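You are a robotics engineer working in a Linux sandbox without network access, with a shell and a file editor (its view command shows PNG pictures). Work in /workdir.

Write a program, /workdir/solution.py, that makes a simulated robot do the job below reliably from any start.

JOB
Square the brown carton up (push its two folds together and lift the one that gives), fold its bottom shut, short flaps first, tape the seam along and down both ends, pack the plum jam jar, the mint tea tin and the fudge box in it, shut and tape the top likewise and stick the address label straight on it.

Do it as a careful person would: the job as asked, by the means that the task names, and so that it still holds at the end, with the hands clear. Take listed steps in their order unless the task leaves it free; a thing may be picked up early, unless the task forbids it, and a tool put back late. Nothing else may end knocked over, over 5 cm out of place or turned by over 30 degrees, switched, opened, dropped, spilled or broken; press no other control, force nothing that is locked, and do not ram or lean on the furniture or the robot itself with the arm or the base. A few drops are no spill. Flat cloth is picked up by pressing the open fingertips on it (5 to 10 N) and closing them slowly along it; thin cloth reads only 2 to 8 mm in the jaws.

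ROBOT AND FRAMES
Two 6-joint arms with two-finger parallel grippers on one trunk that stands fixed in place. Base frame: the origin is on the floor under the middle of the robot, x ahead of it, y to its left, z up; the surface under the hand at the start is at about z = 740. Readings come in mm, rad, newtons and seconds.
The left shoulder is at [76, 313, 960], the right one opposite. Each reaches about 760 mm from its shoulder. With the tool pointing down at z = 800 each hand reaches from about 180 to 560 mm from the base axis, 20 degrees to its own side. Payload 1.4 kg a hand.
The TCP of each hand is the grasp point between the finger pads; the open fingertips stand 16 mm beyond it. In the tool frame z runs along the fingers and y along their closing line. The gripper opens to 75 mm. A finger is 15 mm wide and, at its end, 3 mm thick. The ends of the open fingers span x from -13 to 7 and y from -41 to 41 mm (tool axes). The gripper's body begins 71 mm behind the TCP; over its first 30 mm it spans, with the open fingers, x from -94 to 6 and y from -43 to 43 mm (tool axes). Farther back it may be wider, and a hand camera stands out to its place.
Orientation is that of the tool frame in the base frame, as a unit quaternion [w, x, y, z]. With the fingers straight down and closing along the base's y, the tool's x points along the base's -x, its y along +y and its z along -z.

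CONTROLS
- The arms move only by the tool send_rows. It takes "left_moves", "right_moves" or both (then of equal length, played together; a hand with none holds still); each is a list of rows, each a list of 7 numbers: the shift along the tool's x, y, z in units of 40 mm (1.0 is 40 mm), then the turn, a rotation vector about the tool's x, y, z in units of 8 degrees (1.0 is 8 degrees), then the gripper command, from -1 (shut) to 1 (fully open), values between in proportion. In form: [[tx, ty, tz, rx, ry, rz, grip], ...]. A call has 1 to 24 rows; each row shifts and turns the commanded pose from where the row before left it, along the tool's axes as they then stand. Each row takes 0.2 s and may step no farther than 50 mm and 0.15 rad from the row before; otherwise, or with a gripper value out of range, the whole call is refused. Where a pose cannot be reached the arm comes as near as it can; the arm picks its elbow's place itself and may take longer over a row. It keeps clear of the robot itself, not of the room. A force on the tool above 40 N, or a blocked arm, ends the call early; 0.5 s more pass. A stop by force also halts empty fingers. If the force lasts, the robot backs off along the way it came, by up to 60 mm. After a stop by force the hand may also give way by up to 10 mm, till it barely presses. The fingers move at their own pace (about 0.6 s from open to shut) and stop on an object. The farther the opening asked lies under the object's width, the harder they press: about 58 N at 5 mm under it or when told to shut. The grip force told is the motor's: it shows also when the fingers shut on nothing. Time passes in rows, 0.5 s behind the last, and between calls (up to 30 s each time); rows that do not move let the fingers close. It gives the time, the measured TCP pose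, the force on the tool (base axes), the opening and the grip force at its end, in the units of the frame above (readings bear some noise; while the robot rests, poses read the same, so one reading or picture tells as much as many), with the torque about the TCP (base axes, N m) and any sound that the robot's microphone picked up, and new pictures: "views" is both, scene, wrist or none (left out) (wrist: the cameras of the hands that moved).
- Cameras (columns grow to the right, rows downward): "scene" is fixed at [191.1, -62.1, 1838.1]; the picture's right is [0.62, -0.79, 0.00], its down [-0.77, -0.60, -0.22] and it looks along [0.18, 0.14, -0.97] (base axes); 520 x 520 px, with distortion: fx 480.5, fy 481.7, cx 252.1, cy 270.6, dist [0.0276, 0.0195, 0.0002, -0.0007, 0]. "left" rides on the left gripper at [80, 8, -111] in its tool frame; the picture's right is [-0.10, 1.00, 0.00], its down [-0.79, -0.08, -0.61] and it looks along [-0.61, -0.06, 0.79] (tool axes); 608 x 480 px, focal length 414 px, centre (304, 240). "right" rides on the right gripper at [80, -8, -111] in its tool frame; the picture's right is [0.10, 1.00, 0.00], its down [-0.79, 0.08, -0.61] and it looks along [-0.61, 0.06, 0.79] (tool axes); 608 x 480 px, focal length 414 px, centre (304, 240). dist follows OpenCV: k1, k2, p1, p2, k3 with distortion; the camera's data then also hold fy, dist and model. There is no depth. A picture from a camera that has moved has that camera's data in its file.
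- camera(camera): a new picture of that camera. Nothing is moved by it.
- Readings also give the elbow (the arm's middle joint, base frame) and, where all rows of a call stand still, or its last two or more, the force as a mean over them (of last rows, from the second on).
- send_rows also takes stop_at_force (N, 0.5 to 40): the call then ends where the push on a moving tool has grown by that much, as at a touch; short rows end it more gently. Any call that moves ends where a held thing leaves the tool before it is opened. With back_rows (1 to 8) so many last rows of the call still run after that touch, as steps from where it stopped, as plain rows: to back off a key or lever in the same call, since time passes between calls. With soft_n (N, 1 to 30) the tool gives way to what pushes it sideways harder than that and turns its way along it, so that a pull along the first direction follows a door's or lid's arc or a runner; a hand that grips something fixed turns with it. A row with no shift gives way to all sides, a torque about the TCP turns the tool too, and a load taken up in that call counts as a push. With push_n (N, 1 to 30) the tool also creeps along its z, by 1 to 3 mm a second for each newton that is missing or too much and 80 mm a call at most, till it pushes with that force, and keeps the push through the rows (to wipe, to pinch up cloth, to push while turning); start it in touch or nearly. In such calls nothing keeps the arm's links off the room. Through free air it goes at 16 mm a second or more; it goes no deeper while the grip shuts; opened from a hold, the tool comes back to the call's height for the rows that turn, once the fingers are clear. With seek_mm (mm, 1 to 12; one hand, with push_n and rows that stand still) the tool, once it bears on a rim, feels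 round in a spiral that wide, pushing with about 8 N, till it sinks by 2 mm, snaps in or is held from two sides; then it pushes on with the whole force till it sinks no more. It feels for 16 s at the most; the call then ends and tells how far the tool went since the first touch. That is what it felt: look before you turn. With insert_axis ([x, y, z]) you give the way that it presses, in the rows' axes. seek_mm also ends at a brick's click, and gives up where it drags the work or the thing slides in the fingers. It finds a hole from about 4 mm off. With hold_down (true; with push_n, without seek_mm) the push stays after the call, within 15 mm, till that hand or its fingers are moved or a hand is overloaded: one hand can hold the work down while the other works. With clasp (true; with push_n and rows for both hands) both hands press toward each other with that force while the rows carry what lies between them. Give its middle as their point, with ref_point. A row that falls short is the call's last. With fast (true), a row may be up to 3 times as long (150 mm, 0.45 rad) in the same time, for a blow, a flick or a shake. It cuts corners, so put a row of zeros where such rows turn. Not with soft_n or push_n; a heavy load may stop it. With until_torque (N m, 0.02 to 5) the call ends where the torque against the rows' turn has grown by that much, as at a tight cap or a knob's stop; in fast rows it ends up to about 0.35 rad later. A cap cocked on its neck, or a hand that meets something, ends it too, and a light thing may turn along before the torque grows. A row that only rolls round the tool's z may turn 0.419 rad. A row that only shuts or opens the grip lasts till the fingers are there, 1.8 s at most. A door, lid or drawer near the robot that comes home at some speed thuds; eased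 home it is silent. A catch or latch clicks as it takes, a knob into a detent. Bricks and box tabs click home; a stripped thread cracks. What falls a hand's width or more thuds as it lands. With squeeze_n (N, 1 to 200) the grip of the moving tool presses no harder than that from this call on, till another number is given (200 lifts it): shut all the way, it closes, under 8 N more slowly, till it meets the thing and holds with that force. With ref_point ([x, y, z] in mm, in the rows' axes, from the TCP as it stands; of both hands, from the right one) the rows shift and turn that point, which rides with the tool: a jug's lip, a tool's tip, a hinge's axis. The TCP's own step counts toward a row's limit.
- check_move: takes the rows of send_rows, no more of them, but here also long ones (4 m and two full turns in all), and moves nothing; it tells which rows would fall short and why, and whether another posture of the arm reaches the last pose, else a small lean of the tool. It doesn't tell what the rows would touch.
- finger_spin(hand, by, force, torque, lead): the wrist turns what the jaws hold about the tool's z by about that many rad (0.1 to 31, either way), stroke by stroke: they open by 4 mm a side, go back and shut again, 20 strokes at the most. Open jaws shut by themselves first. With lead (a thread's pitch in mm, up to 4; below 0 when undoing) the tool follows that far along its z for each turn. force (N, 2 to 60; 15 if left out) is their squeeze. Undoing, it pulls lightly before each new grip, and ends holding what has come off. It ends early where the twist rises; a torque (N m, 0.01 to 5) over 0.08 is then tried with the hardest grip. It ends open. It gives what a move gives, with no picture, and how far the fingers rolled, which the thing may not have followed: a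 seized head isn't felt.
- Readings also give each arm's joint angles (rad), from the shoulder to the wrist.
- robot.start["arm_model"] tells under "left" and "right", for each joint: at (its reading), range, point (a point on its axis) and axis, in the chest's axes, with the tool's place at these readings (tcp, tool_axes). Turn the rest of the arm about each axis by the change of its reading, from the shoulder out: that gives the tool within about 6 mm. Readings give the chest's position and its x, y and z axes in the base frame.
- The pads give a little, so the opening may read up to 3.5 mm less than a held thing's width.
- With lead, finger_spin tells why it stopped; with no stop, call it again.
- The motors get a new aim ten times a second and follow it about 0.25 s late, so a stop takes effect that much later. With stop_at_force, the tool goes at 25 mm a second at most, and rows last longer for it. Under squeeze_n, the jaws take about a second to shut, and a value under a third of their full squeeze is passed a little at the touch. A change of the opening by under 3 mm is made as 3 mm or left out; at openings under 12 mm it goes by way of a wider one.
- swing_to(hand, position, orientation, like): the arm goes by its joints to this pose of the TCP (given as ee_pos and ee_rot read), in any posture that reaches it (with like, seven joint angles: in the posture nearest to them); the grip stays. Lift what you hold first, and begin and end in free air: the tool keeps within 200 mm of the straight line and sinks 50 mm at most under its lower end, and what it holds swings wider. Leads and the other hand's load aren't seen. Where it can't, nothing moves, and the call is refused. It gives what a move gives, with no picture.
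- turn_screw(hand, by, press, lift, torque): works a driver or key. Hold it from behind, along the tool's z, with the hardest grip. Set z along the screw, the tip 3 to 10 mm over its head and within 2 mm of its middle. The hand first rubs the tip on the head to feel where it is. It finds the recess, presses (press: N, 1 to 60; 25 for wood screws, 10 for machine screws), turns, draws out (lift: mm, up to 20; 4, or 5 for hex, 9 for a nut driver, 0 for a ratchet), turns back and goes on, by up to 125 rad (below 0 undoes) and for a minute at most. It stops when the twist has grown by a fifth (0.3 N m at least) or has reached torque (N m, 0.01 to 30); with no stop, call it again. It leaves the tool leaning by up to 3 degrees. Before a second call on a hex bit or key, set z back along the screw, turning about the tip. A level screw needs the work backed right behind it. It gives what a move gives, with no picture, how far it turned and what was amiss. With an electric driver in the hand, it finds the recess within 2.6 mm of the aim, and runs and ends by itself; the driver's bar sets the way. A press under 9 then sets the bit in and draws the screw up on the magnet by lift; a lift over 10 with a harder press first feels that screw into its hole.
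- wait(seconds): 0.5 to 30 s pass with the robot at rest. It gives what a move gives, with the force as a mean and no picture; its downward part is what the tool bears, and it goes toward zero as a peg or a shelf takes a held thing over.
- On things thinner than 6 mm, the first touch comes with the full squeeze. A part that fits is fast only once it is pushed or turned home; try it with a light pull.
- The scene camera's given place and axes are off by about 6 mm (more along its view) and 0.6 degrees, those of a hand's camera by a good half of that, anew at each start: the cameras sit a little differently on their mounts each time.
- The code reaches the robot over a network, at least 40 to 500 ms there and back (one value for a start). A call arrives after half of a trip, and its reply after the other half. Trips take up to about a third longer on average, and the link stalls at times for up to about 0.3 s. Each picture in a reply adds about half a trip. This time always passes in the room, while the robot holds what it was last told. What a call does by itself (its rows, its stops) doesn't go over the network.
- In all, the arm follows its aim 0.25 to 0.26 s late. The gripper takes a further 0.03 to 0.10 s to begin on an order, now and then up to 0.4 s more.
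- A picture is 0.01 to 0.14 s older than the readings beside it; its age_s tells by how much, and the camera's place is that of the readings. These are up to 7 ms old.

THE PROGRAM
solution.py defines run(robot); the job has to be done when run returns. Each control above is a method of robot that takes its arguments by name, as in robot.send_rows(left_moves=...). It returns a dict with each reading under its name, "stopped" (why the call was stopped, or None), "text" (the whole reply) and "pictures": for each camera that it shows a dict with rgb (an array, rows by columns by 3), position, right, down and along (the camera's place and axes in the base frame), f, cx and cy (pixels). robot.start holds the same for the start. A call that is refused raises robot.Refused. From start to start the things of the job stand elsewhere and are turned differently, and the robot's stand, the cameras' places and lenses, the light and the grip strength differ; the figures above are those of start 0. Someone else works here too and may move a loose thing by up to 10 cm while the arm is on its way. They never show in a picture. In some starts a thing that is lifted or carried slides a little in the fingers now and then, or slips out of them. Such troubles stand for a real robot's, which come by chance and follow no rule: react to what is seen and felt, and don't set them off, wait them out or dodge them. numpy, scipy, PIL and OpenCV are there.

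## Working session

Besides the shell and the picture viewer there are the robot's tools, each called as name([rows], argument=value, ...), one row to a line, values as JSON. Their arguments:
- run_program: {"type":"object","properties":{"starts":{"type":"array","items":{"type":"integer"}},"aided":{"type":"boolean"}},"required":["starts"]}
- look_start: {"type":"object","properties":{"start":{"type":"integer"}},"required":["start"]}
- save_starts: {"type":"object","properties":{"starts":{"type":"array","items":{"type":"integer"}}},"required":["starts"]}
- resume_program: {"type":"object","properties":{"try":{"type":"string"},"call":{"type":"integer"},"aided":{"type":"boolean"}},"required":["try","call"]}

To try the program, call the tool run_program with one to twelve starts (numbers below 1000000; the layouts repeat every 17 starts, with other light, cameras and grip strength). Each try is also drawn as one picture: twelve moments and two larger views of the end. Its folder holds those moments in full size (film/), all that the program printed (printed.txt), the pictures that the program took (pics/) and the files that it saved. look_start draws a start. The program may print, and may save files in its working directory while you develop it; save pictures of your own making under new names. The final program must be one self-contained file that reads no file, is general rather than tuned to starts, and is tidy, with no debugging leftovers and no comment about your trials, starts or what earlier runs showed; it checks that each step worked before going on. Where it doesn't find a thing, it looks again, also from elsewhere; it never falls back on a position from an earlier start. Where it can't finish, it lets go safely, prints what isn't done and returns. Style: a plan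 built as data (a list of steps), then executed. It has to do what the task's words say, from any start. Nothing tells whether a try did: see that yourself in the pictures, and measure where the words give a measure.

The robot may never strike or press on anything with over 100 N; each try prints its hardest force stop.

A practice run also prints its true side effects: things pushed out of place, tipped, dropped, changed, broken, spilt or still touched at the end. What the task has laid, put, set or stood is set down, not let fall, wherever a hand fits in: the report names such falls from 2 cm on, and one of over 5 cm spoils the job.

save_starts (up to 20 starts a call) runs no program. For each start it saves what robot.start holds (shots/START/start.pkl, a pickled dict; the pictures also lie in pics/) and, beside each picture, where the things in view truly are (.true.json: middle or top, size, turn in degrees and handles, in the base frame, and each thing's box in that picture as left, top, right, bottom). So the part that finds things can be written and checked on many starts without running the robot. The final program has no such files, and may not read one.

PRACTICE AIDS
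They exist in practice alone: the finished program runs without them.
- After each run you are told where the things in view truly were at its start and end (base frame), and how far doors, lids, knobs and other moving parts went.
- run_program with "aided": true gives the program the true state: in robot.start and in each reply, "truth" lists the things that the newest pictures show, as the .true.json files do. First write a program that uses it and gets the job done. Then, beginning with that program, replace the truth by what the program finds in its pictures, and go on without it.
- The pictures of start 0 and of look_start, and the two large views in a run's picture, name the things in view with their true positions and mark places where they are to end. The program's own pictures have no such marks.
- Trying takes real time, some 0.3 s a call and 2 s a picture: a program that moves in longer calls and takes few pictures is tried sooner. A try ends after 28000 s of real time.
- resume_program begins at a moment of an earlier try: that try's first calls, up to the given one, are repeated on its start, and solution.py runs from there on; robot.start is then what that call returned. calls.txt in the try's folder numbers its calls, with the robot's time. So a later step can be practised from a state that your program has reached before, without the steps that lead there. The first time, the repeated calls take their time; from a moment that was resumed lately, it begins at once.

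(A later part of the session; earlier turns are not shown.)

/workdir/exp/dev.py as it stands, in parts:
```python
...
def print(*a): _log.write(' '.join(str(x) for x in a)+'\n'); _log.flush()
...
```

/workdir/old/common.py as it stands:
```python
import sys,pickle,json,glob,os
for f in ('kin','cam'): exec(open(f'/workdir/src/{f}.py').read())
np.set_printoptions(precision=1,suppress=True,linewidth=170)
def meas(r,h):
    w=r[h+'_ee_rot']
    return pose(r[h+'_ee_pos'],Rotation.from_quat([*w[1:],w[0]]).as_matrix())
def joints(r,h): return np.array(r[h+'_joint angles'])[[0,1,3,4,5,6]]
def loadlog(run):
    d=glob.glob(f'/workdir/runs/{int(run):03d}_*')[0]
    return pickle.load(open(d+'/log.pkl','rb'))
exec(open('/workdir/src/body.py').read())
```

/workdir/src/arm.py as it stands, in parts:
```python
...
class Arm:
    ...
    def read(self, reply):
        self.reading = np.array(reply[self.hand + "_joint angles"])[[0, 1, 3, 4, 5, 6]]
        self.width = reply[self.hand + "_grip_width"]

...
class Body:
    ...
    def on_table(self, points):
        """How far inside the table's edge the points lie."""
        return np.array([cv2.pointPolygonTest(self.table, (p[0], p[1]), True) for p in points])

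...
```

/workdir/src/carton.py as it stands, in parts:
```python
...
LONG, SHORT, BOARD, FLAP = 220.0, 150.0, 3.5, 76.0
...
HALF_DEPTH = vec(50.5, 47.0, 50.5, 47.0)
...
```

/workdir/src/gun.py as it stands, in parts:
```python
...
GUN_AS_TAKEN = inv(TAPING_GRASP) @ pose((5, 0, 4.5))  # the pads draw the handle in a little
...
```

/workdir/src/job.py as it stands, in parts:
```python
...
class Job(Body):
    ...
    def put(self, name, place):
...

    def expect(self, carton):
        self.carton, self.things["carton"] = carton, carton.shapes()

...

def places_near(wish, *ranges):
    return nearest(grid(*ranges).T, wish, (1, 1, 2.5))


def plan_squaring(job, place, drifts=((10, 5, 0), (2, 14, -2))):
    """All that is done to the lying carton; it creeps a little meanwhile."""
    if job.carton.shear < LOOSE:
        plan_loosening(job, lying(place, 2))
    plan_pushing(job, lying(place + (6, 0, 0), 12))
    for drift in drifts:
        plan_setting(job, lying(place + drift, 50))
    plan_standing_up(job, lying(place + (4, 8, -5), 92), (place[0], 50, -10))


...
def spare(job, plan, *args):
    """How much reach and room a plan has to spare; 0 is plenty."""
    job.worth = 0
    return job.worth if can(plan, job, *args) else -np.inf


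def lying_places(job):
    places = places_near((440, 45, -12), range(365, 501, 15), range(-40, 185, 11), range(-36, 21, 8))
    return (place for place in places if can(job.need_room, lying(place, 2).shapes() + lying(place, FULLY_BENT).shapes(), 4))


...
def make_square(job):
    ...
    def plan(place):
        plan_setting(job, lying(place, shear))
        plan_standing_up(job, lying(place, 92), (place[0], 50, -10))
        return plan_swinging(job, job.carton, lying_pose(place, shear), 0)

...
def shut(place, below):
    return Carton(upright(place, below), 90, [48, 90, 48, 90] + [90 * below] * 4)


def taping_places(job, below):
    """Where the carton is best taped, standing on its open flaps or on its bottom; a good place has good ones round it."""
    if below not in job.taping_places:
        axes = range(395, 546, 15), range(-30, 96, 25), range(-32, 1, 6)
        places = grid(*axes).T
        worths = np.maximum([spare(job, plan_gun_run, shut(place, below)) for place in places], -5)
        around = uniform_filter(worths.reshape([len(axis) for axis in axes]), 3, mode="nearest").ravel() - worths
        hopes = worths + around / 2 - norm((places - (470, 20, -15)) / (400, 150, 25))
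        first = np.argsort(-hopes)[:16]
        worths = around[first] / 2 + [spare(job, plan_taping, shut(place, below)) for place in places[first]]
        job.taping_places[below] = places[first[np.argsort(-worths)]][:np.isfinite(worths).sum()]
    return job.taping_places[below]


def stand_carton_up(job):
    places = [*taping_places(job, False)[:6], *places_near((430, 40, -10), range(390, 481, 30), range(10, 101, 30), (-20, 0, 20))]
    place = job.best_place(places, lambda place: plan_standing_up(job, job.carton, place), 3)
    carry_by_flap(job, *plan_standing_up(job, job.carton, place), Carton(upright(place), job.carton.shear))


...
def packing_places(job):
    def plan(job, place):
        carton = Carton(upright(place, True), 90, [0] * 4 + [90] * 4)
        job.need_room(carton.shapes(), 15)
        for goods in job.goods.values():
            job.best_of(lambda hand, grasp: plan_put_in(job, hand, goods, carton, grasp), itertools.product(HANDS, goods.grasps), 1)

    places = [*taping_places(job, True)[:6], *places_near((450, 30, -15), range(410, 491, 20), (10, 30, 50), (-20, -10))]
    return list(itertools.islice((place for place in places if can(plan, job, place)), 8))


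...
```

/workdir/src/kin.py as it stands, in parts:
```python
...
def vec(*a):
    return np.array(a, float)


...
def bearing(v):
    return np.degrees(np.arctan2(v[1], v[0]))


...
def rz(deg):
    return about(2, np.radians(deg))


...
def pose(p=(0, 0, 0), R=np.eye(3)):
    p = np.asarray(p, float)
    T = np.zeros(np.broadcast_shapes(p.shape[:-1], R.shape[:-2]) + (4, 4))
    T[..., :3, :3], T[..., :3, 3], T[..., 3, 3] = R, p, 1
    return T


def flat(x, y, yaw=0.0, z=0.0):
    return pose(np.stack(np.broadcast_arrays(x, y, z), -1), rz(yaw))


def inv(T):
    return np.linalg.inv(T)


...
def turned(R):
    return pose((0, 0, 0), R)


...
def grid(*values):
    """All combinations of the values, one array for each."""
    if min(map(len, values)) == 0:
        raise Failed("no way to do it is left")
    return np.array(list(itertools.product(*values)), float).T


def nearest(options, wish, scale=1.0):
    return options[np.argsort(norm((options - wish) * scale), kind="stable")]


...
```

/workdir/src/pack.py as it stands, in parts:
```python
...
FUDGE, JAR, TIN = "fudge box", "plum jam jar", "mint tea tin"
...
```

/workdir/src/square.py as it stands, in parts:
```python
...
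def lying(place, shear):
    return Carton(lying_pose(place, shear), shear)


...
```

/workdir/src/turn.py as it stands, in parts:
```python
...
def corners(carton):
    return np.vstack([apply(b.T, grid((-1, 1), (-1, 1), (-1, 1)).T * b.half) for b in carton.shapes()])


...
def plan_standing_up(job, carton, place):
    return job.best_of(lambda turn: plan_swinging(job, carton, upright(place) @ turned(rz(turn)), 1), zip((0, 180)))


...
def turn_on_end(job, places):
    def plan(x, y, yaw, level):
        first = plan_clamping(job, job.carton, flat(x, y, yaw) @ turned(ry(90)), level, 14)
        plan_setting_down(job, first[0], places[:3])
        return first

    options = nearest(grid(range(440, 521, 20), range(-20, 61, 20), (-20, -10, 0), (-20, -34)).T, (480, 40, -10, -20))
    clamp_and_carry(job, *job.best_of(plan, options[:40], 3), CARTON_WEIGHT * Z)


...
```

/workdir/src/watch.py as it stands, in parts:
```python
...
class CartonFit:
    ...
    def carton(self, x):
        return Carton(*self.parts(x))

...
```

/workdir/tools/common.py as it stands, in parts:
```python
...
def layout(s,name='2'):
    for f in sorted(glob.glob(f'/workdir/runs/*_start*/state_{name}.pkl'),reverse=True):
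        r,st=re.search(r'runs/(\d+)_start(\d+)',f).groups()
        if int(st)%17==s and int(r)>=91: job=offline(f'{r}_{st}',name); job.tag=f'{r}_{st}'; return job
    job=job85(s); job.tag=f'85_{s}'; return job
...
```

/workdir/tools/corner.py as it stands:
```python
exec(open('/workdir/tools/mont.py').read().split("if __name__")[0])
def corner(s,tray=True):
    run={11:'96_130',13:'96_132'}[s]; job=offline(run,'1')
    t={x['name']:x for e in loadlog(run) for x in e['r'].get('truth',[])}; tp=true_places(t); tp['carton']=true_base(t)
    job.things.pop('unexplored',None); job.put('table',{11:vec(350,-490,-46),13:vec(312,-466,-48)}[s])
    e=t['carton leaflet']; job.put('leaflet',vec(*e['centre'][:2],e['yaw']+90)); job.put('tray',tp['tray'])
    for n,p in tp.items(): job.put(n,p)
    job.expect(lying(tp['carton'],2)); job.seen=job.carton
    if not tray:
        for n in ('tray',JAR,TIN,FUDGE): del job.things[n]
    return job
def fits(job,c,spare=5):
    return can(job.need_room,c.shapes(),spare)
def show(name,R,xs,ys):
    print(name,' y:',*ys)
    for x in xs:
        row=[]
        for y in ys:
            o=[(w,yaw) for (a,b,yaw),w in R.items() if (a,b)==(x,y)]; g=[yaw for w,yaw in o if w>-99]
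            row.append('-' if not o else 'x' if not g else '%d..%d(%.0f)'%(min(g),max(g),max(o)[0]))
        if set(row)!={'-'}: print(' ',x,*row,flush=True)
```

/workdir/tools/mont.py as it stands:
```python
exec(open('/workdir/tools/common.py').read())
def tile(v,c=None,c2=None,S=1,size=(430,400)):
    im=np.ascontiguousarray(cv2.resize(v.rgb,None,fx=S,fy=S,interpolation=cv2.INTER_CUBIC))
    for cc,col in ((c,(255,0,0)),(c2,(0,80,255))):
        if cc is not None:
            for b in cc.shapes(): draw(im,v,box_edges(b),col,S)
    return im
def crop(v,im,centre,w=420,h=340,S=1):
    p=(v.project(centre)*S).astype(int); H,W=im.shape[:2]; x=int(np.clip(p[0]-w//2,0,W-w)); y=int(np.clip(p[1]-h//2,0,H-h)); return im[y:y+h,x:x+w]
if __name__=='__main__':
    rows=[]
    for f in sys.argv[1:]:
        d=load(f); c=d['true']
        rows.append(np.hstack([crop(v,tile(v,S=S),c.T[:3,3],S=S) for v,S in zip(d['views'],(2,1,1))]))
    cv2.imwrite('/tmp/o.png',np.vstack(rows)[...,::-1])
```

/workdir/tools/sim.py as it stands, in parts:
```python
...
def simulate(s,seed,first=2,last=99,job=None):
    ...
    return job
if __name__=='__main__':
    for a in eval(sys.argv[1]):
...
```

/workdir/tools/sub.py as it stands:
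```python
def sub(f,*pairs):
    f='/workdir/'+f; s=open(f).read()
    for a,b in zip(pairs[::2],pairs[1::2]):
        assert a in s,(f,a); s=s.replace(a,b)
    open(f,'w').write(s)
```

View /tmp/o.png

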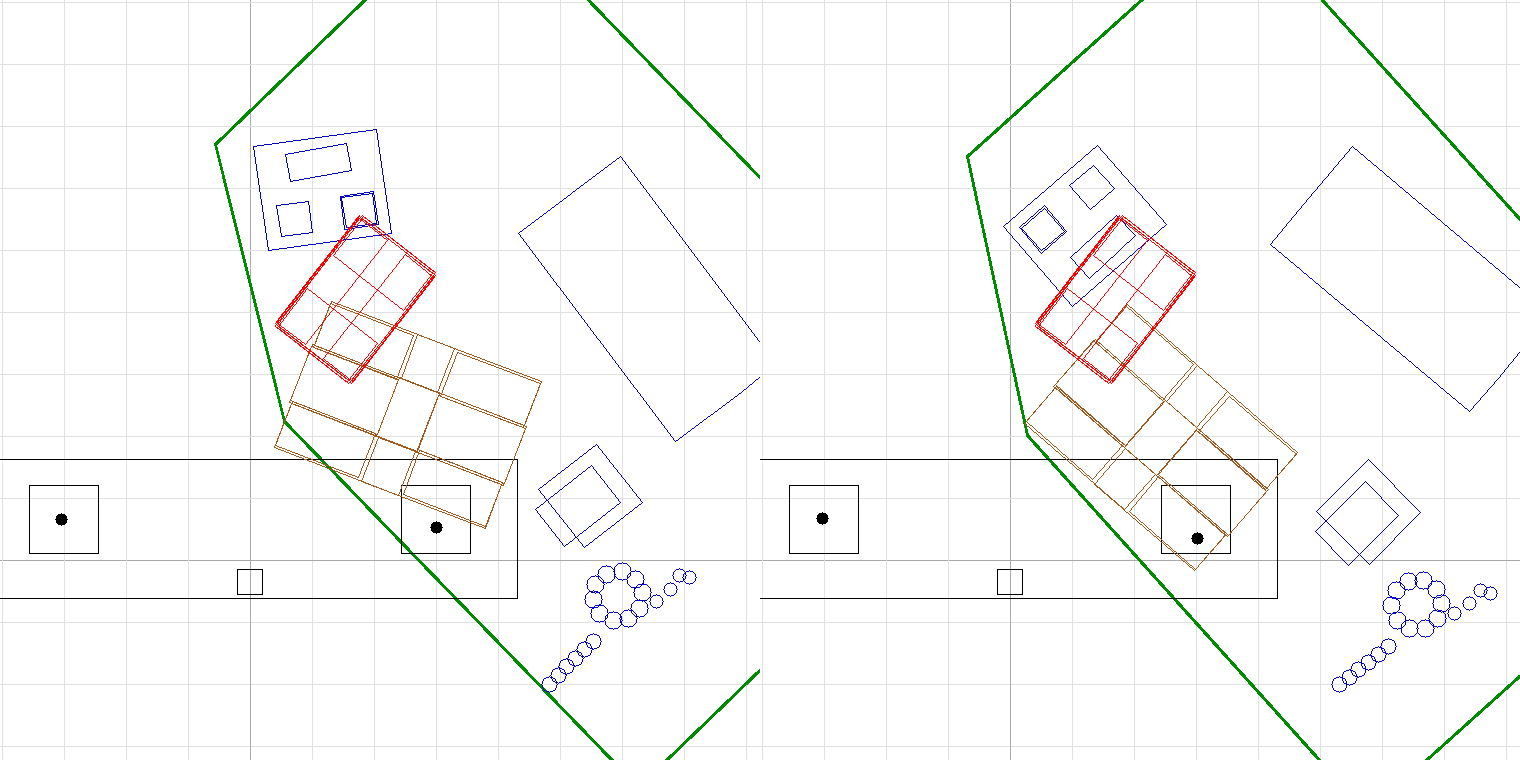

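```bash
cd /workdir && cat > /tmp/a.py <<'P'
exec(open('/workdir/tools/common.py').read()); exec(open('/workdir/tools/corner.py').read())
def seam_of(carton):
    T = carton.T @ pose((HALF_DEPTH[0] + BOARD) * Z); return T @ turned(rz(180))
for below in eval(sys.argv[1]):
    job=corner(13,False); job.gun_in_hand=GUN_AS_TAKEN; job.things.pop('gun')
    xs,ys=range(330,571,30),range(-60,-321,-30); R={}; R2={}
    for x in xs:
        for y in ys:
            for yaw in range(-170,181,10):
                c=shut((x,y,yaw),below)
                if job.on_table(corners(c)).min()<-25 or not fits(job,c,10): continue
                w=spare(job,plan_gun_run,c); R2[x,y,yaw]=w
                R[x,y,yaw]=spare(job,plan_taping,c) if w>-99 else w
    show(f'gun below={below}',R2,xs,ys); show(f'all below={below}',R,xs,ys)
P
time tools/par /tmp/a.py '[False,True]'
```

```text
gun below=False  y: -60 -90 -120 -150 -180 -210 -240 -270 -300
  330 x x -80..-70(-1) -80..-20(-0) -80..-40(-0) -80..-40(-0) -90..-60(-0) -90..-60(-0) -100..-60(-0)
  360 x -80..-80(-1) -80..-30(-0) -90..-20(-0) -90..-30(-0) -90..-30(0) -100..-40(0) -100..-50(0) -110..-60(0)
  390 x -80..-20(-0) -80..-20(0) -90..-30(0) -100..-30(0) -100..-30(0) -100..-40(0) -110..-40(0) -110..-50(0)
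  420 x -80..-10(0) -80..-20(0) -90..-30(0) -90..-30(0) -100..-30(0) -100..-40(0) -110..-40(0) -110..-50(0)
  450 x -80..-20(0) -80..-20(0) -90..-20(0) -90..-30(0) -100..-30(0) -100..-40(0) -110..-40(0) -110..-50(0)
  480 x -70..-20(0) -80..-20(0) -80..-20(0) -90..-30(0) -90..-30(0) -100..-30(0) -100..-40(0) -80..-70(-0)
  510 x -70..-30(0) -80..-30(0) -80..-30(0) -90..-30(0) -90..-40(0) -90..-40(0) -100..-40(0) -40..-40(-2)
  540 -70..-70(-1) -70..-40(0) -70..-40(0) -80..-40(0) -80..-40(0) -90..-40(0) -90..-40(0) -90..-50(0) -100..-50(0)
  570 -60..-60(0) -70..-50(0) -70..-50(0) -80..-50(0) -80..-50(0) -80..-50(0) -90..-50(0) -70..-50(0) -60..-60(0)
all below=False  y: -60 -90 -120 -150 -180 -210 -240 -270 -300
  330 x x x -20..-20(-4) -40..-40(-4) -40..-40(-5) x x x
  360 x x -30..-30(-3) -50..-20(-4) -50..-30(-4) -50..-30(-4) -40..-40(-6) x x
  390 x -20..-20(-2) -40..-20(-2) -40..-30(-3) -50..-30(-4) -40..-30(-5) -40..-40(-6) x x
  420 x -20..-10(-2) -40..-20(-2) -40..-30(-3) -40..-30(-4) -40..-30(-5) x x x
  450 x -40..-20(-3) -40..-20(-3) -40..-20(-4) -40..-30(-5) -30..-30(-7) x x x
  480 x -30..-20(-3) -30..-20(-4) -30..-20(-4) -30..-30(-7) x x x x
  510 x -30..-30(-4) -30..-30(-5) x x x x x x
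  540 x x x x x x x x x
  570 x x x x x x x x x
gun below=True  y: -60 -90 -120 -150 -180 -210 -240 -270 -300
  330 x x -80..-70(-2) -80..-70(-1) -80..-40(-1) -80..-60(-1) -90..-60(-1) -90..-60(-1) -100..-60(-0)
  360 x -80..-80(-2) -80..-30(-0) -90..-50(-0) -90..-40(-0) -90..-50(-0) -100..-50(-0) -100..-60(-0) -110..-60(-0)
  390 x -80..-70(-0) -90..-30(0) -90..-40(0) -100..-40(0) -100..-50(0) -100..-50(0) -110..-60(0) -110..-60(0)
  420 x -80..-60(0) -90..-30(0) -90..-40(0) -100..-40(0) -100..-50(0) -110..-50(0) -110..-60(0) -110..-70(0)
  450 x -80..-20(0) -80..-30(0) -90..-30(0) -90..-40(0) -100..-40(0) -100..-50(0) -110..-60(0) -110..-80(0)
  480 x -80..-20(0) -80..-30(0) -90..-30(0) -90..-40(0) -100..-40(0) -100..-50(0) -110..-50(0) -90..-90(-1)
  510 x -80..-20(0) -80..-30(0) -80..-30(0) -90..-40(0) -90..-40(0) -100..-40(0) -100..-50(-0) x
  540 -70..-70(0) -70..-30(0) -80..-30(0) -80..-30(0) -90..-30(0) -90..-40(0) -90..-40(0) -100..-50(0) -50..-50(-2)
  570 -70..-60(0) -70..-40(0) -70..-40(0) -80..-40(0) -80..-40(0) -90..-40(0) -80..-40(0) -70..-50(0) -60..-60(-1)
all below=True  y: -60 -90 -120 -150 -180 -210 -240 -270 -300
  330 x x x x x x x x x
  360 x x -30..-30(-4) -50..-50(-4) -50..-40(-5) -50..-50(-6) -50..-50(-7) x x
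  390 x x -40..-30(-3) -50..-40(-4) -50..-40(-5) -50..-50(-6) -50..-50(-8) x x
  420 x x -40..-30(-3) -40..-40(-3) -40..-40(-5) x x x x
  450 x -40..-20(-3) -40..-30(-3) -40..-30(-4) -40..-40(-5) -40..-40(-8) x x x
  480 x -40..-20(-3) -40..-30(-3) -40..-30(-4) x x x x x
  510 x -30..-20(-3) -30..-30(-4) -30..-30(-6) x x x x x
  540 x -30..-30(-5) x x x x x x x
  570 x x x x x x x x x
real	2m53.659s
user	4m46.845s
sys	0m23.191s
```

```bash
cd /workdir && cat > /tmp/a.py <<'P'
exec(open('/workdir/tools/common.py').read()); exec(open('/workdir/tools/corner.py').read())
for s in eval(sys.argv[1]):
    job=corner(s,False)
    xs,ys=range(370,551,30),range(-70,-251,-30); R=collections.defaultdict(dict)
    for x in xs:
        for y in ys:
            for yaw in range(-60,11,10):
                p=vec(x,y,yaw); c=lying(p,2)
                if job.on_table(corners(c)).min()<-45 or not fits(job,c,4): continue
                R['loosen'][x,y,yaw]=a=spare(job,plan_loosening,c)
                R['push'][x,y,yaw]=b=spare(job,plan_pushing,lying(p+(6,0,0),12))
                R['set'][x,y,yaw]=d=spare(job,plan_setting,lying(p+(6,6,0),50))
                R['all'][x,y,yaw]=a+b+d
    for n in R: show(f'L{s} {n}',R[n],xs,ys)
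P
time tools/par /tmp/a.py '[11,13]'
```

```text
L11 loosen  y: -70 -100 -130 -160 -190 -220 -250
  370 - x x x x x x
  400 - 10..10(-1) -20..10(-1) -20..10(-2) -20..10(-2) -30..-20(-2) -30..-30(-1)
  430 - 0..10(-1) -30..10(-0) -30..10(-0) -30..-20(-0) -30..-30(-1) x
  460 10..10(-1) 0..10(-1) -30..10(-0) -30..10(-0) -30..-30(-0) x x
  490 10..10(-1) -10..10(-0) -50..10(-0) -50..0(-0) -50..-40(-1) -50..-40(-1) -50..-50(-2)
  520 10..10(-1) -20..10(-0) -60..0(-0) -60..0(-0) -60..-40(-0) -60..-50(-1) -60..-50(-1)
  550 0..10(-1) -40..10(-0) -60..0(-0) -60..-10(-0) -60..-50(-0) -60..-50(-0) -60..-60(-0)
L11 push  y: -70 -100 -130 -160 -190 -220 -250
  370 - x x -20..10(-0) -20..10(-0) -20..-20(-0) x
  400 - x x -40..10(-0) -40..10(-0) -40..-20(-0) -40..-30(-1)
  430 - x -50..-20(-0) -50..10(-0) -50..-20(-0) -50..-30(-0) -50..-40(-1)
  460 x x -60..0(-0) -60..10(-0) -60..-30(-0) -50..-40(-1) -50..-40(-1)
  490 x -60..-60(-2) -60..10(-0) -50..10(-0) -50..-40(-1) -50..-40(-2) x
  520 x x -50..10(-0) -50..10(-0) -40..-40(-2) x x
  550 x -40..-20(-0) -40..10(-0) -40..10(-1) x x x
L11 set  y: -70 -100 -130 -160 -190 -220 -250
  370 - x x -30..10(-0) -30..10(-0) -30..-20(-0) -40..-30(-0)
  400 - x x -30..10(-0) -40..10(-0) -40..-20(-0) -40..-30(-0)
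  430 - x -40..-30(-0) -40..10(-0) -40..-20(-0) -40..-30(-0) -50..-40(-1)
  460 x x -50..-20(-0) -50..10(-0) -50..-30(-0) -50..-40(-1) -50..-40(-1)
  490 x -60..-60(-3) -60..10(-0) -50..10(-0) -50..-40(-1) -50..-40(-1) x
  520 x x -50..10(-0) -50..10(-0) -40..-40(-2) x x
  550 x -40..-30(-1) -40..10(-0) -40..0(-0) x x x
L11 all  y: -70 -100 -130 -160 -190 -220 -250
  370 - x x x x x x
  400 - x x -20..10(-2) -20..10(-2) -30..-20(-3) -30..-30(-2)
  430 - x -30..-30(-3) -30..10(-1) -30..-20(-1) -30..-30(-2) x
  460 x x -30..-20(-1) -30..10(-1) -30..-30(-1) x x
  490 x x -50..10(-1) -50..0(-1) -50..-40(-2) -50..-40(-3) x
  520 x x -50..0(-1) -50..0(-1) -40..-40(-4) x x
  550 x -40..-30(-1) -40..0(-1) -40..-10(-2) x x x
L13 loosen  y: -70 -100 -130 -160 -190 -220 -250
  370 x x x x x x x
  400 10..10(-1) 0..10(-1) 0..10(-1) x -20..-20(-2) -30..-20(-2) -30..-30(-2)
  430 0..10(-0) -20..10(-0) -30..10(-0) -30..10(-0) -30..-20(-0) -30..-30(-0) -30..-30(-0)
  460 0..10(-0) -30..10(-0) -30..10(-0) -30..10(-0) -30..-30(-0) x x
  490 -10..10(-0) -50..10(-0) -50..0(-0) -50..0(-0) -50..-40(-1) -50..-40(-1) -50..-50(-2)
  520 -10..10(-0) -60..0(-0) -60..0(-0) -60..0(-0) -60..-40(-0) -60..-50(-1) -60..-60(-1)
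  550 -20..10(-0) -60..0(-0) -60..0(-0) -60..-10(-0) -60..-50(-0) -60..-50(-0) -60..-60(-0)
L13 push  y: -70 -100 -130 -160 -190 -220 -250
  370 x x -20..10(-0) -20..10(-0) -20..-10(-0) -20..-20(-0) -20..-20(-0)
  400 x x -40..10(-0) -40..10(-0) -40..-20(-0) -40..-20(-0) -40..-30(-1)
  430 x -50..-50(-3) -50..10(-0) -50..10(-0) -50..-20(-0) -50..-30(-0) -50..-30(-1)
  460 x -60..-20(-0) -60..10(-0) -60..10(-0) -60..-30(-0) -50..-40(-1) -50..-40(-1)
  490 x -60..10(-0) -60..10(-0) -50..0(-0) -50..-40(-1) -50..-40(-1) x
  520 x -50..10(-0) -50..10(-0) -50..-10(-0) -40..-40(-2) x x
  550 x -50..10(-0) -40..10(-0) -40..-10(-1) x x x
L13 set  y: -70 -100 -130 -160 -190 -220 -250
  370 x x -20..-10(-0) -30..10(-0) -30..-10(-0) -30..-20(-0) -40..-20(-0)
  400 x x -30..10(-0) -30..10(-0) -40..-20(-0) -40..-20(-0) -40..-30(-0)
  430 x x -40..10(-0) -40..10(-0) -40..-20(-0) -40..-30(-0) -50..-30(-1)
  460 x -50..-20(-0) -50..10(-0) -50..10(-0) -50..-30(-0) -50..-40(-1) -50..-40(-1)
  490 x -60..-20(-0) -60..10(-0) -50..10(-0) -50..-40(-1) -50..-40(-1) x
  520 x -50..10(-0) -50..10(-0) -50..0(-0) -40..-40(-2) x x
  550 x -50..10(-0) -40..0(-0) -40..0(-1) x x x
L13 all  y: -70 -100 -130 -160 -190 -220 -250
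  370 x x x x x x x
  400 x x 0..10(-2) x -20..-20(-3) -30..-20(-3) -30..-30(-3)
  430 x x -30..10(-1) -30..10(-1) -30..-20(-1) -30..-30(-1) -30..-30(-2)
  460 x -30..-20(-1) -30..10(-1) -30..10(-1) -30..-30(-1) x x
  490 x -50..-20(-1) -50..0(-1) -50..0(-1) -50..-40(-2) -50..-40(-3) x
  520 x -50..0(-1) -50..0(-1) -50..-10(-2) -40..-40(-4) x x
  550 x -50..0(-1) -40..0(-1) -40..-10(-3) x x x
real	0m12.538s
user	0m22.459s
sys	0m0.191s
```

```bash
cd /workdir && cat src/body.py src/find.py src/see.py
```

```text
# ---------------------------------------------------------------- shapes and clearance

TABLE = 740.0
OPEN = 75.0
TIP = vec(-3.0, 0.0, 16.0)
TOE = vec(5.0, 0.0, 15.0)  # the corner of the fingers' ends on the camera's side
FINGERTIP = np.array([  # x, y beyond the pad, z, radius
    [-10, 1.5, 13, 3], [4, 1.5, 13, 3], [-15, 3, 4, 4], [-6, 3, 4, 4], [3, 3, 4, 4]], float)
FINGER = np.array([
    [-22, 5, -7, 6], [-11, 5, -7, 6], [1, 5, -7, 6], [-33, 8, -21, 8], [-17, 8, -21, 8], [-1, 8, -21, 8],
    [-50, 10, -37, 10], [-27, 10, -37, 10], [-3, 10, -37, 10], [-86, 12, -54, 13], [-60, 12, -54, 13],
    [-33, 12, -54, 13], [-6, 12, -54, 13], [3, 20, -54, 5], [3, 15, -38, 4]], float)
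PALM = np.array([[x, y, -72, 15] for x in (-83, -46, -9) for y in (-31, 0, 31)]
                + [[x, y, -62, 6] for x in (-90, 2) for y in (-39, 39)] + [[-84, 0, -94, 16], [-44, 0, -105, 31], [-44, 0, -135, 31], [-44, 0, -168, 31]]
                + [[x, 0, -118, 7] for x in (0, 20, 40, 60)] + [[85, 0, -116, 18]], float)
N_TIP, N_FINGER = 2 * len(FINGERTIP), 2 * (len(FINGERTIP) + len(FINGER))
LINK_RADII = vec(38, 36, 30, 36, 36, 32, 32, 34, 38, 42, 48, 40, 40, 50, 50)
NOTHING = np.zeros((0, 4))


YAW, LEAN, TWIST = grid(range(-180, 180, 15), range(0, 91, 10), range(-180, 180, 20))
YAW, LEAN, TWIST = (a[(LEAN > 0) | (YAW == 0)] for a in (YAW, LEAN, TWIST))
ATTITUDES = down(YAW, LEAN, TWIST - YAW)


def tip_at(p, R):
    """The tool pose that puts the middle of the fingers' ends at p."""
    return pose(np.asarray(p, float) - R @ TIP, R)


def overhang(normal, R):
    """How far the corners of the shut fingers' ends stand out against a surface's normal."""
    return np.sum(np.abs(np.sum(R * normal[..., None], -2)) * vec(9, 3, 0), -1, keepdims=True)


def touch_at(p, normal, R):
    """The tool pose in which the shut fingers' ends just touch a surface at p."""
    return tip_at(p + normal * overhang(normal, R), R)


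def toes(p, towards, slant, lean, side):
    """Poses with the toe at p, the fingers' flat slanting towards a direction, and the fingers leaning across it."""
    R = axes_zx(towards * sin(slant)[:, None] - Z * cos(slant)[:, None], side[:, None] * np.cross(Z, towards)) @ ry(-lean)
    return pose(p - R @ TOE, R)


def hand_balls(opening):
    jaws = [(part + vec(0, opening / 2, 0, 0)) * vec(1, s, 1, 1) for part in (FINGERTIP, FINGER) for s in (1, -1)]
    return np.vstack(jaws + [PALM])


def placed(T, balls):
    p = balls[:, :3] @ np.swapaxes(T[..., :3, :3], -1, -2) + T[..., None, :3, 3]
    return np.concatenate([p, np.broadcast_to(balls[:, 3:], p.shape[:-1] + (1,))], -1)


def body(hand, q, opening, load=NOTHING):
    """Spheres round the fingertips, the fingers, the hand, the arm and the load, in this order."""
    T, p, a = chain(hand, q)
    p, a = np.moveaxis(p, -2, 0), np.moveaxis(a, -2, 0)
    ahead = -SIDE[hand] * a[4]
    pts = [p[4] + ahead * 50, p[4] + ahead * 72, (p[3] + p[4]) / 2, p[3] + a[3] * 15, p[3] - a[3] * 15]
    pts += [p[3] + (p[2] - p[3]) * s for s in (0.15, 0.32, 0.5, 0.7, 0.85, 1.0)]
    pts += [p[2] + (p[1] - p[2]) * s for s in (0.3, 0.6, 1.0)] + [p[0] - 40 * Z]
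    pts = np.stack(pts, -2)
    links = np.concatenate([pts, np.broadcast_to(LINK_RADII[:, None], pts.shape[:-1] + (1,))], -1)
    return np.concatenate([placed(T, hand_balls(opening)), links, placed(T, load)], -2)


def bulky(balls):
    """The robot keeps its arms' links farther from each other than they need to be."""
    return balls + np.interp(balls[..., 3:], (20, 30, 38, 42), (4, 10, 12, 28)) * vec(0, 0, 0, 1)


class Box:
    def __init__(self, T, size):
        self.T, self.half = T, np.asarray(size, float) / 2

    def bounds(self):
        return self.T[:3, 3] + np.outer((-1, 1), np.abs(self.T[:3, :3]) @ self.half)

    def beyond(self, points):
        return np.abs(self.T[:3, :3].T @ (points - self.T[:3, 3:])) - self.half[:, None]

    def distances(self, balls):
        """The gap to each ball; here the balls stand in columns."""
        d = self.beyond(balls[:3])
        return np.sqrt(np.sum(np.maximum(d, 0) ** 2, 0)) + np.minimum(d.max(0), 0) - balls[3]

    def crossings(self, start, d):
        return np.sort([(-self.half - start) / d, (self.half - start) / d], 0)

    def hides(self, points, eye):
        d = (eye - points) @ self.T[:3, :3] + 1e-9
        near, far = self.crossings(apply(inv(self.T), points), d)
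        return np.maximum(near.max(-1), 3 / norm(d)) < np.minimum(far.min(-1), 1)


class Cylinder(Box):
    def beyond(self, points):
        x, y, z = self.T[:3, :3].T @ (points - self.T[:3, 3:])
        return np.array([np.hypot(x, y), np.abs(z)]) - self.half[1:, None]

    def crossings(self, start, d):
        p, v = start[:, :2], d[:, :2]
        middle = -np.sum(p * v, 1) / np.sum(v * v, 1)
        width = np.sqrt(np.maximum((self.half[0] - 1) ** 2 - norm(p + middle[:, None] * v) ** 2, 0)) / norm(v)
        return np.stack([(middle - width, middle + width), super().crossings(start, d)[..., 2]], -1)


class Balls:
    def __init__(self, balls):
        self.balls = balls

    def bounds(self):
        return np.min(self.balls[:, :3] - self.balls[:, 3:], 0), np.max(self.balls[:, :3] + self.balls[:, 3:], 0)

    def distances(self, balls):
        gaps = cdist(self.balls[:, :3], balls[:3].T)
        gaps -= self.balls[:, 3:]
        return gaps.min(0) - balls[3]

    def hides(self, points, eye):
        d, centres = unit(points - eye), self.balls[:, :3] - eye
        depth = np.clip(d @ centres.T, 0, norm(points - eye)[:, None] - 3)
        return (norm(centres - depth[..., None] * d[:, None]) < self.balls[:, 3]).any(-1)


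class Mount(Box):
    """A part that carries the arms; their thick roots do not count against it."""

    def distances(self, balls):
        return super().distances(balls) + 500 * (balls[3] >= 40)


def standing(T, size, foot=TABLE):
    """A box that stands where T does."""
    return Box(pose((T[0, 3], T[1, 3], foot + size[2] / 2), T[:3, :3]), size)


def clearance(balls, shapes, far=50.0):
    """The least gap between each set of balls and the shapes, where it is under far."""
    columns = np.ascontiguousarray(balls.reshape(-1, 4).T)
    lows, highs = columns[:3] - columns[3] - far, columns[:3] + columns[3] + far
    lowest, highest, gaps = lows.min(1), highs.max(1), np.full(columns.shape[1], far)
    for shape in shapes:
        low, high = shape.bounds()
        if np.all(lowest < high) and np.all(highest > low):
            near = np.flatnonzero(np.all((lows < high[:, None]) & (highs > low[:, None]), 0))
            gaps[near] = np.minimum(gaps[near], shape.distances(columns[:, near]))
    return gaps.reshape(balls.shape[:-1]).min(-1)


LATTICE = grid(np.linspace(-1, 1, 7), (-1, 1), np.linspace(-1, 1, 4)).T
CHEST = Mount(pose((50, 0, 834)), (224, 864, 66))
TRUNK = [CHEST, Box(pose((-35, 0, 1200)), (40, 40, 800)), *(Mount(pose((65, y, 935)), (110, 110, 150)) for y in (-300, 300))]
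TABLETOP = Box(pose((500, 0, TABLE - 100)), (3000, 3000, 200))


# ---------------------------------------------------------------- paths

def between(a, b, step=0.04):
    return np.linspace(a, b, int(np.abs(b - a).max() / step) + 2)


def find_path(start, goal, room, rng):
    """Joint waypoints from start to goal; room tells for postures how much clearance they have to spare."""
    ends = np.minimum(room(np.array([start, goal])), 0) - 1.5

    def free(a, b):
        q = between(a, b)
        allowed = [slack * np.clip(1.5 - np.abs(q - end).max(1) / 0.25, 0, 1) for end, slack in zip((start, goal), ends)]
        return np.all(room(q) >= np.minimum(*allowed))

    trees = [[(start, None)], [(goal, None)]]
    path = [start, goal] if free(start, goal) else None
    for n in range(2500):
        if path:
            break
        grown, far = trees[n % 2], trees[1 - n % 2]
        aim = start + (goal - start) * rng.random() + rng.normal(0, 0.25 + n / 1500, 6) - vec(0, 0.2, 0.1, 0, 0, 0)
        near = min(grown, key=lambda node: norm(node[0] - aim))
        aim = near[0] + (aim - near[0]) * min(1, rng.uniform(0.15, 0.9) / norm(aim - near[0]))
        aim = np.clip(aim, np.maximum(LOW, vec(-9, -9, 0.5, -9, -9, -9)) + 0.12, HIGH - 0.12)
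        if not free(near[0], aim):
            continue
        grown.append((aim, near))
        meet = min(far, key=lambda node: norm(node[0] - aim))
        if free(aim, meet[0]):
            halves = [[], []]
            for half, node in zip(halves, (grown[-1], meet)[::-1 if n % 2 else 1]):
                while node:
                    half.append(node[0])
                    node = node[1]
            path = halves[0][::-1] + halves[1]
    if not path:
        raise Blocked("no free way for the arm")
    short = [path[0]]
    while len(path) > 1:
        path = path[next((k for k in range(len(path) - 1, 1, -1) if free(path[0], path[k])), 1):]
        short.append(path[0])
    return short

# ---------------------------------------------------------------- finding things on the table

# Colours are told against the table's: log(red / green), log(blue / green), log(green).
GREEN, BROWN, PINK, ORANGE = (0, 0, 0), (0.41, -0.15, -0.1), (0.42, 0.02, -0.3), (0.54, -0.5, -0.2)
YELLOW, GOLD, MINT, BLUE = (0.32, -0.58, 0.1), (0.4, -0.62, -0.15), (-0.18, -0.07, -0.45), (-0.17, 0.49, -0.4)
WHITE, SLATE, PLUM, CREAM = (0.18, 0.15, 0.35), (0.15, 0.18, -0.75), (0.8, 0.14, -1.25), (0.21, 0.1, 0.4)
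COLOUR_SPREAD = np.float32([0.08, 0.1, 0.33])
CELL = 4.0


def tints(rgb):
    light = np.log(cv2.GaussianBlur(rgb, (3, 3), 0).astype(np.float32) + 4)
    return np.dstack([light[..., 0] - light[..., 1], light[..., 2] - light[..., 1], light[..., 1]])


def table_tint(views):
    """The greenest of the common colours in one camera's pictures, whatever its cast."""
    pixels = np.vstack([tints(v.rgb)[::4, ::4][v.mask[::4, ::4] > 0] for v in views])
    pixels = pixels[pixels[:, 2] > np.percentile(pixels[:, 2], 90) - 1]
    tint = np.median(pixels[np.argsort(pixels @ (1, 0.4, 0))[:len(pixels) // 8]], 0)
    for _ in range(6):
        tint = np.median(pixels[norm((pixels - tint) / COLOUR_SPREAD) < 1.2], 0)
    return tint


def likeness(view, colour):
    """How like the colour each pixel is; strong colours differ most from one camera to the next."""
    off = (tints(view.rgb) - view.tint - np.float32(colour)) / np.maximum(COLOUR_SPREAD, 0.27 * np.abs(np.float32(colour)) * np.float32([0.7, 1, 1]))
    return np.exp(-0.5 * np.sum(off * off, -1))


def colour_share(views, colour, points):
    """How well the colour fits at a grid of points, trusting steep looks most."""
    total, weights = 0, 0.03
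    for view in views:
        rays = unit(points - view.T[:3, 3])
        weight = view.sample(points, view.mask.astype(np.float32)) * rays[..., 2] ** 2 * (rays @ view.T[:3, 2] > 0.5)
        total, weights = total + weight * view.sample(points, likeness(view, colour)), weights + weight
    return np.float32(total / weights)


class Kind:
    """How a thing looks: level patches of colour with their weights; and in its frame, which lies as rest says, its edges and bulk."""

    def __init__(self, yaws, patches, edges, solids=(), shape=Box, rest=np.eye(4)):
        self.yaws, self.patches, self.edges = yaws, patches, np.vstack(edges)
        self.solids, self.shape, self.rest = solids, shape, rest

    def shapes(self, F):
        return [self.shape(F @ T, size) for T, size in self.solids]

    def outline(self, eyes):
        drums = [(size[0] / 2, T[2, 3] - size[2] / 2, T[2, 3] + size[2] / 2) for T, size in self.solids if self.shape is Cylinder]
        return np.vstack([self.edges, *(sides(*drum, eyes) for drum in drums)])

    def fallen(self, patches):
        """The same round thing on its side, its lid ahead."""
        rest = pose((-self.edges[..., 2].max() / 2, 0, self.edges[..., 0].max()), ry(90))
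        return Kind(range(-180, 180, 10), patches, [self.edges], self.solids, self.shape, rest)

    def search(self, views, centre, reach):
        """The place within reach of the centre where the colours fit best, and how well."""
        size = int(max(norm(polygon[:, :2]).max() for _, polygon, _ in self.patches) / CELL) + 2
        axis = CELL * np.arange(-size - int(reach / CELL), size + int(reach / CELL) + 1)
        ground = np.stack(np.broadcast_arrays(centre[0] + axis[:, None], centre[1] + axis, TABLE), -1)
        layers = {(colour, polygon[0, 2]) for colour, polygon, _ in self.patches}
        shares = {(colour, z): colour_share(views, colour, ground + z * Z) for colour, z in layers}
        found = []
        for yaw in self.yaws:
            score = 0
            for colour, polygon, weight in self.patches:
                corners = (polygon @ rz(yaw).T)[:, 1::-1] / CELL + size
                kernel = cv2.fillPoly(np.zeros((2 * size + 1,) * 2, np.float32), [(corners * 16).astype(np.int32)], 1, shift=4)
                score = score + cv2.filter2D(shares[colour, polygon[0, 2]], -1, weight * kernel / kernel.sum())[size:-size, size:-size]
            i, j = np.unravel_index(score.argmax(), score.shape)
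            found.append((vec(*ground[i + size, j + size, :2], yaw), score[i, j]))
        return max(found, key=lambda option: option[1])

    def refine(self, views, place, level=TABLE, spread=7.0):
        """The place near the given one where the edges fit best, and how well."""
        def frames(x):
            return flat(*x.T) @ self.rest

        start = vec(*place, level)
        edges = self.outline(apply(inv(frames(start)), [v.T[:3, 3] for v in views[-2:]]))
        turn = 0.6 * spread if len(self.yaws) > 1 else 1e-3
        x, score = fit_outline(views, lambda x: carried(frames(x), edges), start, (spread, spread, turn, 1.5),
                               lambda x: self.shapes(frames(x)), rounds=10, tries=120)
        return x[:3], score


def blot(colour, polygon, rim=1.5):
    """A patch of a colour that does not go on round it."""
    middle = polygon.mean(0)
    return [(colour, polygon, 1 + 1 / (rim**2 - 1)), (colour, middle + rim * (polygon - middle), -1 - 1 / (rim**2 - 1))]


def cuboid(a, b, low, high, centre=(0, 0, 0)):
    foot, top = rectangle(a, b, low) + centre, rectangle(a, b, high) + centre
    return np.vstack([loop(foot), loop(top), np.stack([foot, top], 1)])


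def round_kind(colour, rims, drums):
    """A thing with a lid of that colour, from its rims (radius, height), the top one first, and its drums (radius, low, high)."""
    return Kind((0,), blot(colour, circle(*rims[0]) + 3 * Z, 1.7), [loop(circle(*rim)) for rim in rims],
                [(pose((low + high) / 2 * Z), (2 * radius, 2 * radius, high - low)) for radius, low, high in drums], Cylinder)


TABLE_OUTLINE = np.array([(-400, 210, 0), (-170, 610, 0), (425, 610, 0), (425, -610, 0), (-400, -610, 0)], float)
LEAFLET_FACE = pose(132 * Z, ry(27))
HANDLE, HUB, TAPE_ROLL = rectangle(128, 23, 42) + 5 * X, circle(37.6, 54) + ROLL, circle(54.5, 54, 26) + ROLL
LABEL_OUTLINE = rectangle(*LABEL, 75) + LABEL[0] / 2 * X
FLAT_CARTON = rectangle(2 * FLAP_END, LONG + SHORT + 2 * BOARD, 10) - SHORT / 2 * Y
KINDS = {
    "table": Kind(range(-60, 31, 3), [(GREEN, TABLE_OUTLINE, 5), (GREEN, TABLE_OUTLINE * vec(1.2, 1.15, 1), -4)], [loop(TABLE_OUTLINE)[[0, 1, 4]]]),
    "leaflet": Kind(range(-90, 90), [], [loop(apply(LEAFLET_FACE @ turned(ry(90)), rectangle(297, 420)))],
                    [(LEAFLET_FACE @ pose(42 * X), (80, 420, 297))]),
    "tray": Kind(range(-90, 90, 6), blot(PINK, rectangle(200, 170, 8), 1.3), [loop(rectangle(198, 168, 12))],
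                 [(pose(6 * Z), (200, 170, 12))]),
    "feeder": Kind(range(-75, 46, 5), blot(WHITE, LABEL_OUTLINE, 1.35) + [(SLATE, rectangle(120, 120, 75) + 84 * X, 1)],
                   [loop(LABEL_OUTLINE)], [(pose((83, 0, 37)), (118, 120, 74))]),
    "gun": Kind(range(-90, 135, 5), [(BLUE, HANDLE, 0.6), (BLUE, HUB, 0.6), (BLUE, TAPE_ROLL, -0.3), (ORANGE, TAPE_ROLL, 0.4)],
                [loop(HANDLE), loop(HUB), loop(TAPE_ROLL), loop(circle(12, 54, 10) + ROLLER)]),
    "carton": Kind(range(-75, 46, 3), blot(BROWN, FLAT_CARTON, 1.25), [loop(FLAT_CARTON)]),
    FUDGE: Kind(range(-90, 90, 6), blot(YELLOW, rectangle(100, 45, 43)), [cuboid(100, 45, 0, 40)], [(pose(20 * Z), (100, 45, 40))]),
    JAR: round_kind(GOLD, ((24.5, 68), (24.5, 57), (27, 1)), ((27, 0, 50), (24.5, 56, 68))),
    TIN: round_kind(MINT, ((25.5, 70), (25.5, 57), (25.5, 53), (25.5, 0)), ((25.5, 0, 70),)),
}
JAR_BODY = rectangle(54, 46, 42) - 6 * X
FALLEN = {JAR: KINDS[JAR].fallen([(PLUM, JAR_BODY, 2), (CREAM, JAR_BODY, 0.6), (GOLD, rectangle(12, 42, 42) + 28 * X, 0.4)]),
          TIN: KINDS[TIN].fallen(blot(MINT, rectangle(70, 46, 42)))}


def leaflet_place(points, views):
    """The leaflet's stand is the one slanting plane on which many of the pictures' shared points lie."""
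    points = points[(points[:, 2] > TABLE + 85) & (points[:, 2] < TABLE + 270) & (norm(points[:, :2]) < 1100)]
    yaws = np.arange(-80.0, 41)
    local = np.einsum("nj,kji->kni", points - (TABLE + LEAFLET_FACE[2, 3]) * Z, rz(yaws) @ LEAFLET_FACE[:3, :3])
    counts = np.array([np.histogram(depths, np.arange(200, 1100, 6))[0] for depths in local[..., 0]])
    if counts.max() < 15:
        raise Failed("the leaflet is not in sight")
    k, n = np.unravel_index(counts.argmax(), counts.shape)
    depth = 203 + 6 * n
    across = np.percentile(local[k, abs(local[k, :, 0] - depth) < 7, 1], (2, 98)).mean()
    return KINDS["leaflet"].refine(views, vec(*(rz(yaws[k]) @ vec(depth / cos(27), across, 0))[:2], yaws[k]), spread=12)[0]

# ---------------------------------------------------------------- looking for things

SURE = {"tray": 0.17, "feeder": 0.6, "gun": 0.38, "carton": 0.48, FUDGE: 0.27, JAR: 0.33, TIN: 0.3}  # least fit of the colours
CLEAR = 0.21  # least fit of the edges
MOVED = 140.0
TABLE_SPOTS = [(-230, -400), (-280, 40), (-100, 330), (-120, -250), (-300, -300), (-80, -500), (-50, 100), (80, 400), (-230, 270)]


def locate(job, name, views, centre, reach):
    """Note the thing's place if the pictures show it; a round one that was dropped may lie on its side."""
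    options = []
    for kind, turn in [(KINDS[name], 0)] + [(FALLEN[name], turn) for turn in (0, 180) if name in job.dropped and name in FALLEN]:
        place, fit = kind.search(views, centre, reach)
        if fit > SURE[name]:
            place, score = kind.refine([v for v in views if v.hand], place + (0, 0, turn), job.level(name, place))
            options += [(score, kind, place)] * bool(score > CLEAR or name == "carton")
    if options:
        _, job.kinds[name], place = max(options, key=lambda option: option[0])
        job.put(name, place)
    return bool(options)


def look_for(job, name):
    """Go over the table with the hands' cameras till the thing shows."""
    views = [job.look("scene")]
    for spot in apply(job.frame("table"), np.c_[TABLE_SPOTS, np.zeros(len(TABLE_SPOTS))]):
        hand = HANDS[int(spot[1] < 0)]
        with contextlib.suppress(Failed):
            job.park(OTHER[hand])
            views.append(job.look_at(hand, spot, 370, dip=65))
            if locate(job, name, views, job.places["table"], 620):
                return
    raise Failed(f"the {name} is not to be found")


def find(job, name):
    """Look afresh at a thing, from two sides."""
    hand = HANDS[int(job.places[name][1] < 0)]
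    job.park(OTHER[hand])
    low, high = KINDS[name].edges.min((0, 1)), KINDS[name].edges.max((0, 1))
    target = apply(job.frame(name), (low + high) / 2)
    yaw, size = bearing(target - arm_base(hand)), norm(high - low)
    views = [job.look_at(hand, target - size / 8 * rz(yaw + turn) @ X, 270 + size / 3, yaw + turn, 62) for turn in (-30, 30)]
    if not locate(job, name, views + [job.look("scene")], job.places[name], MOVED):
        look_for(job, name)


def approach(job, hand, name, opening, plan):
    """Go to the start of the planned way to a thing; gives the way once the thing is seen to be where it leads."""
    path = plan()
    for _ in range(3):
        job.travel(hand, path[0], opening)
        before = job.frame(name)
        if not see_near(job, hand, name):
            find(job, name)
        elif gap(before, job.frame(name))[0] < 8:
            return job.frame(name) @ inv(before) @ path
        path = plan()
    raise Failed(f"the {name} does not stay in its place")


def see_near(job, hand, name):
    place, score = job.kinds[name].refine([job.look(hand)], job.places[name], job.level(name, job.places[name]), 3)
    if score > 0.25:
        job.put(name, place)
    return score > 0.25


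def scene_error(job, view):
    """How the scene's camera truly sits, from the things that the hands' cameras have placed."""
    edges = np.vstack([apply(job.frame(name), KINDS[name].edges) for name in job.places])

    def error(x):
        return pose(view.T[:3, 3] + x[..., :3], from_rotvec(x[..., 3:])) @ pose(-view.T[:3, 3])

    covers = job.shapes(("table", "label", "gun"))
    return error(fit_outline([view], lambda x: carried(inv(error(x)), edges), np.zeros(6), vec(5, 5, 7, 0.6, 0.6, 0.6), lambda x: covers, 20)[0])


def find_things(job):
    hands = [v for v in job.views if v.hand]
    job.put("table", KINDS["table"].refine(hands, KINDS["table"].search(job.views, (550, -150), 400)[0])[0])
    job.put("leaflet", leaflet_place(job.points, hands))
    names = ("tray", "feeder", "gun", "carton", FUDGE, JAR, TIN)
    for name in [n for n in names if not locate(job, n, job.views, job.places["table"], 620)]:
        look_for(job, name)
    del job.things["unexplored"]
    job.scene_error = scene_error(job, job.views.pop())
    job.seen = lying(job.places["carton"], 2)
    job.expect(job.seen)
    see_carton(job)
```

```bash
cd /workdir && python3 - <<'P'
exec(open('tools/sub.py').read().split("if __name__")[0])
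sub('src/job.py','''def places_near(wish, *ranges):
    return nearest(grid(*ranges).T, wish, (1, 1, 2.5))
''','''def places_near(job, wish, *ranges):
    return nearest(grid(*ranges).T, wish, (1, 1, 2.5)) + job.aside()
''','''plan_standing_up(job, lying(place + (4, 8, -5), 92), (place[0], 50, -10))''','''plan_standing_up(job, lying(place + (4, 8, -5), 92), (place[0], 50, -10) + job.aside())''',
'places_near((440, 45, -12)','places_near(job, (440, 45, -12)',
'plan_standing_up(job, lying(place, 92), (place[0], 50, -10))','plan_standing_up(job, lying(place, 92), (place[0], 50, -10) + job.aside())',
'''        places = grid(*axes).T
        worths = np.maximum([spare(job, plan_gun_run, shut(place, below)) for place in places], -5)''','''        places = grid(*axes).T + job.aside()
        worths = np.maximum([spare(job, plan_gun_run, shut(place, below)) for place in places], -5)''',
'(places - (470, 20, -15))','(places - job.aside() - (470, 20, -15))',
'places_near((430, 40, -10)','places_near(job, (430, 40, -10)',
'places_near((450, 30, -15)','places_near(job, (450, 30, -15)',
'''    def expect(self, carton):''','''    def aside(self):
        """How the places of work shift and turn where the table does not reach across the robot's middle."""
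        shifts = np.outer(np.arange(0, 201, 10), (-0.2, -1, -0.13))
        return shifts[np.argmax(np.minimum(self.on_table(shifts + (470, 20, 0)), 140))]

    def expect(self, carton):''')
sub('src/turn.py','''(480, 40, -10, -20))
''','''(480, 40, -10, -20))
    options[:, :3] += job.aside()
''')
P
cat >> tools/corner.py <<'P'
def tray_to(job,place):
    D=flat(*place)@inv(flat(*job.places['tray']))
    for n in ('tray',JAR,TIN,FUDGE):
        F=D@flat(*job.places[n]); job.put(n,vec(*F[:2,3],bearing(F[:,0])))
    return job
P
cat > /tmp/a.py <<'P'
exec(open('/workdir/tools/sim.py').read().split("if __name__")[0]); exec(open('/workdir/tools/corner.py').read().split('\n',1)[1])
for s in eval(sys.argv[1]):
    job=corner(s); tray_to(job,vec(640,-330,job.places['tray'][2])); print(job.aside())
    simulate(s,0,job=job)
P
time timeout 570 tools/par /tmp/a.py '[11,13]'; python3 - <<'P'
exec(open('/workdir/tools/common.py').read())
print([ (s,int(layout(s).aside()[1])) for s in range(17) if s not in (11,13)])
P
```

```text
[(0, 0), (1, 0), (2, 0), (3, 0), (4, 0), (5, 0), (6, 0), (7, 0), (8, 0), (9, 0), (10, 0), (12, 0), (14, 0), (15, 0), (16, 0)]
real	9m30.010s
user	0m0.012s
sys	0m0.000s
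```

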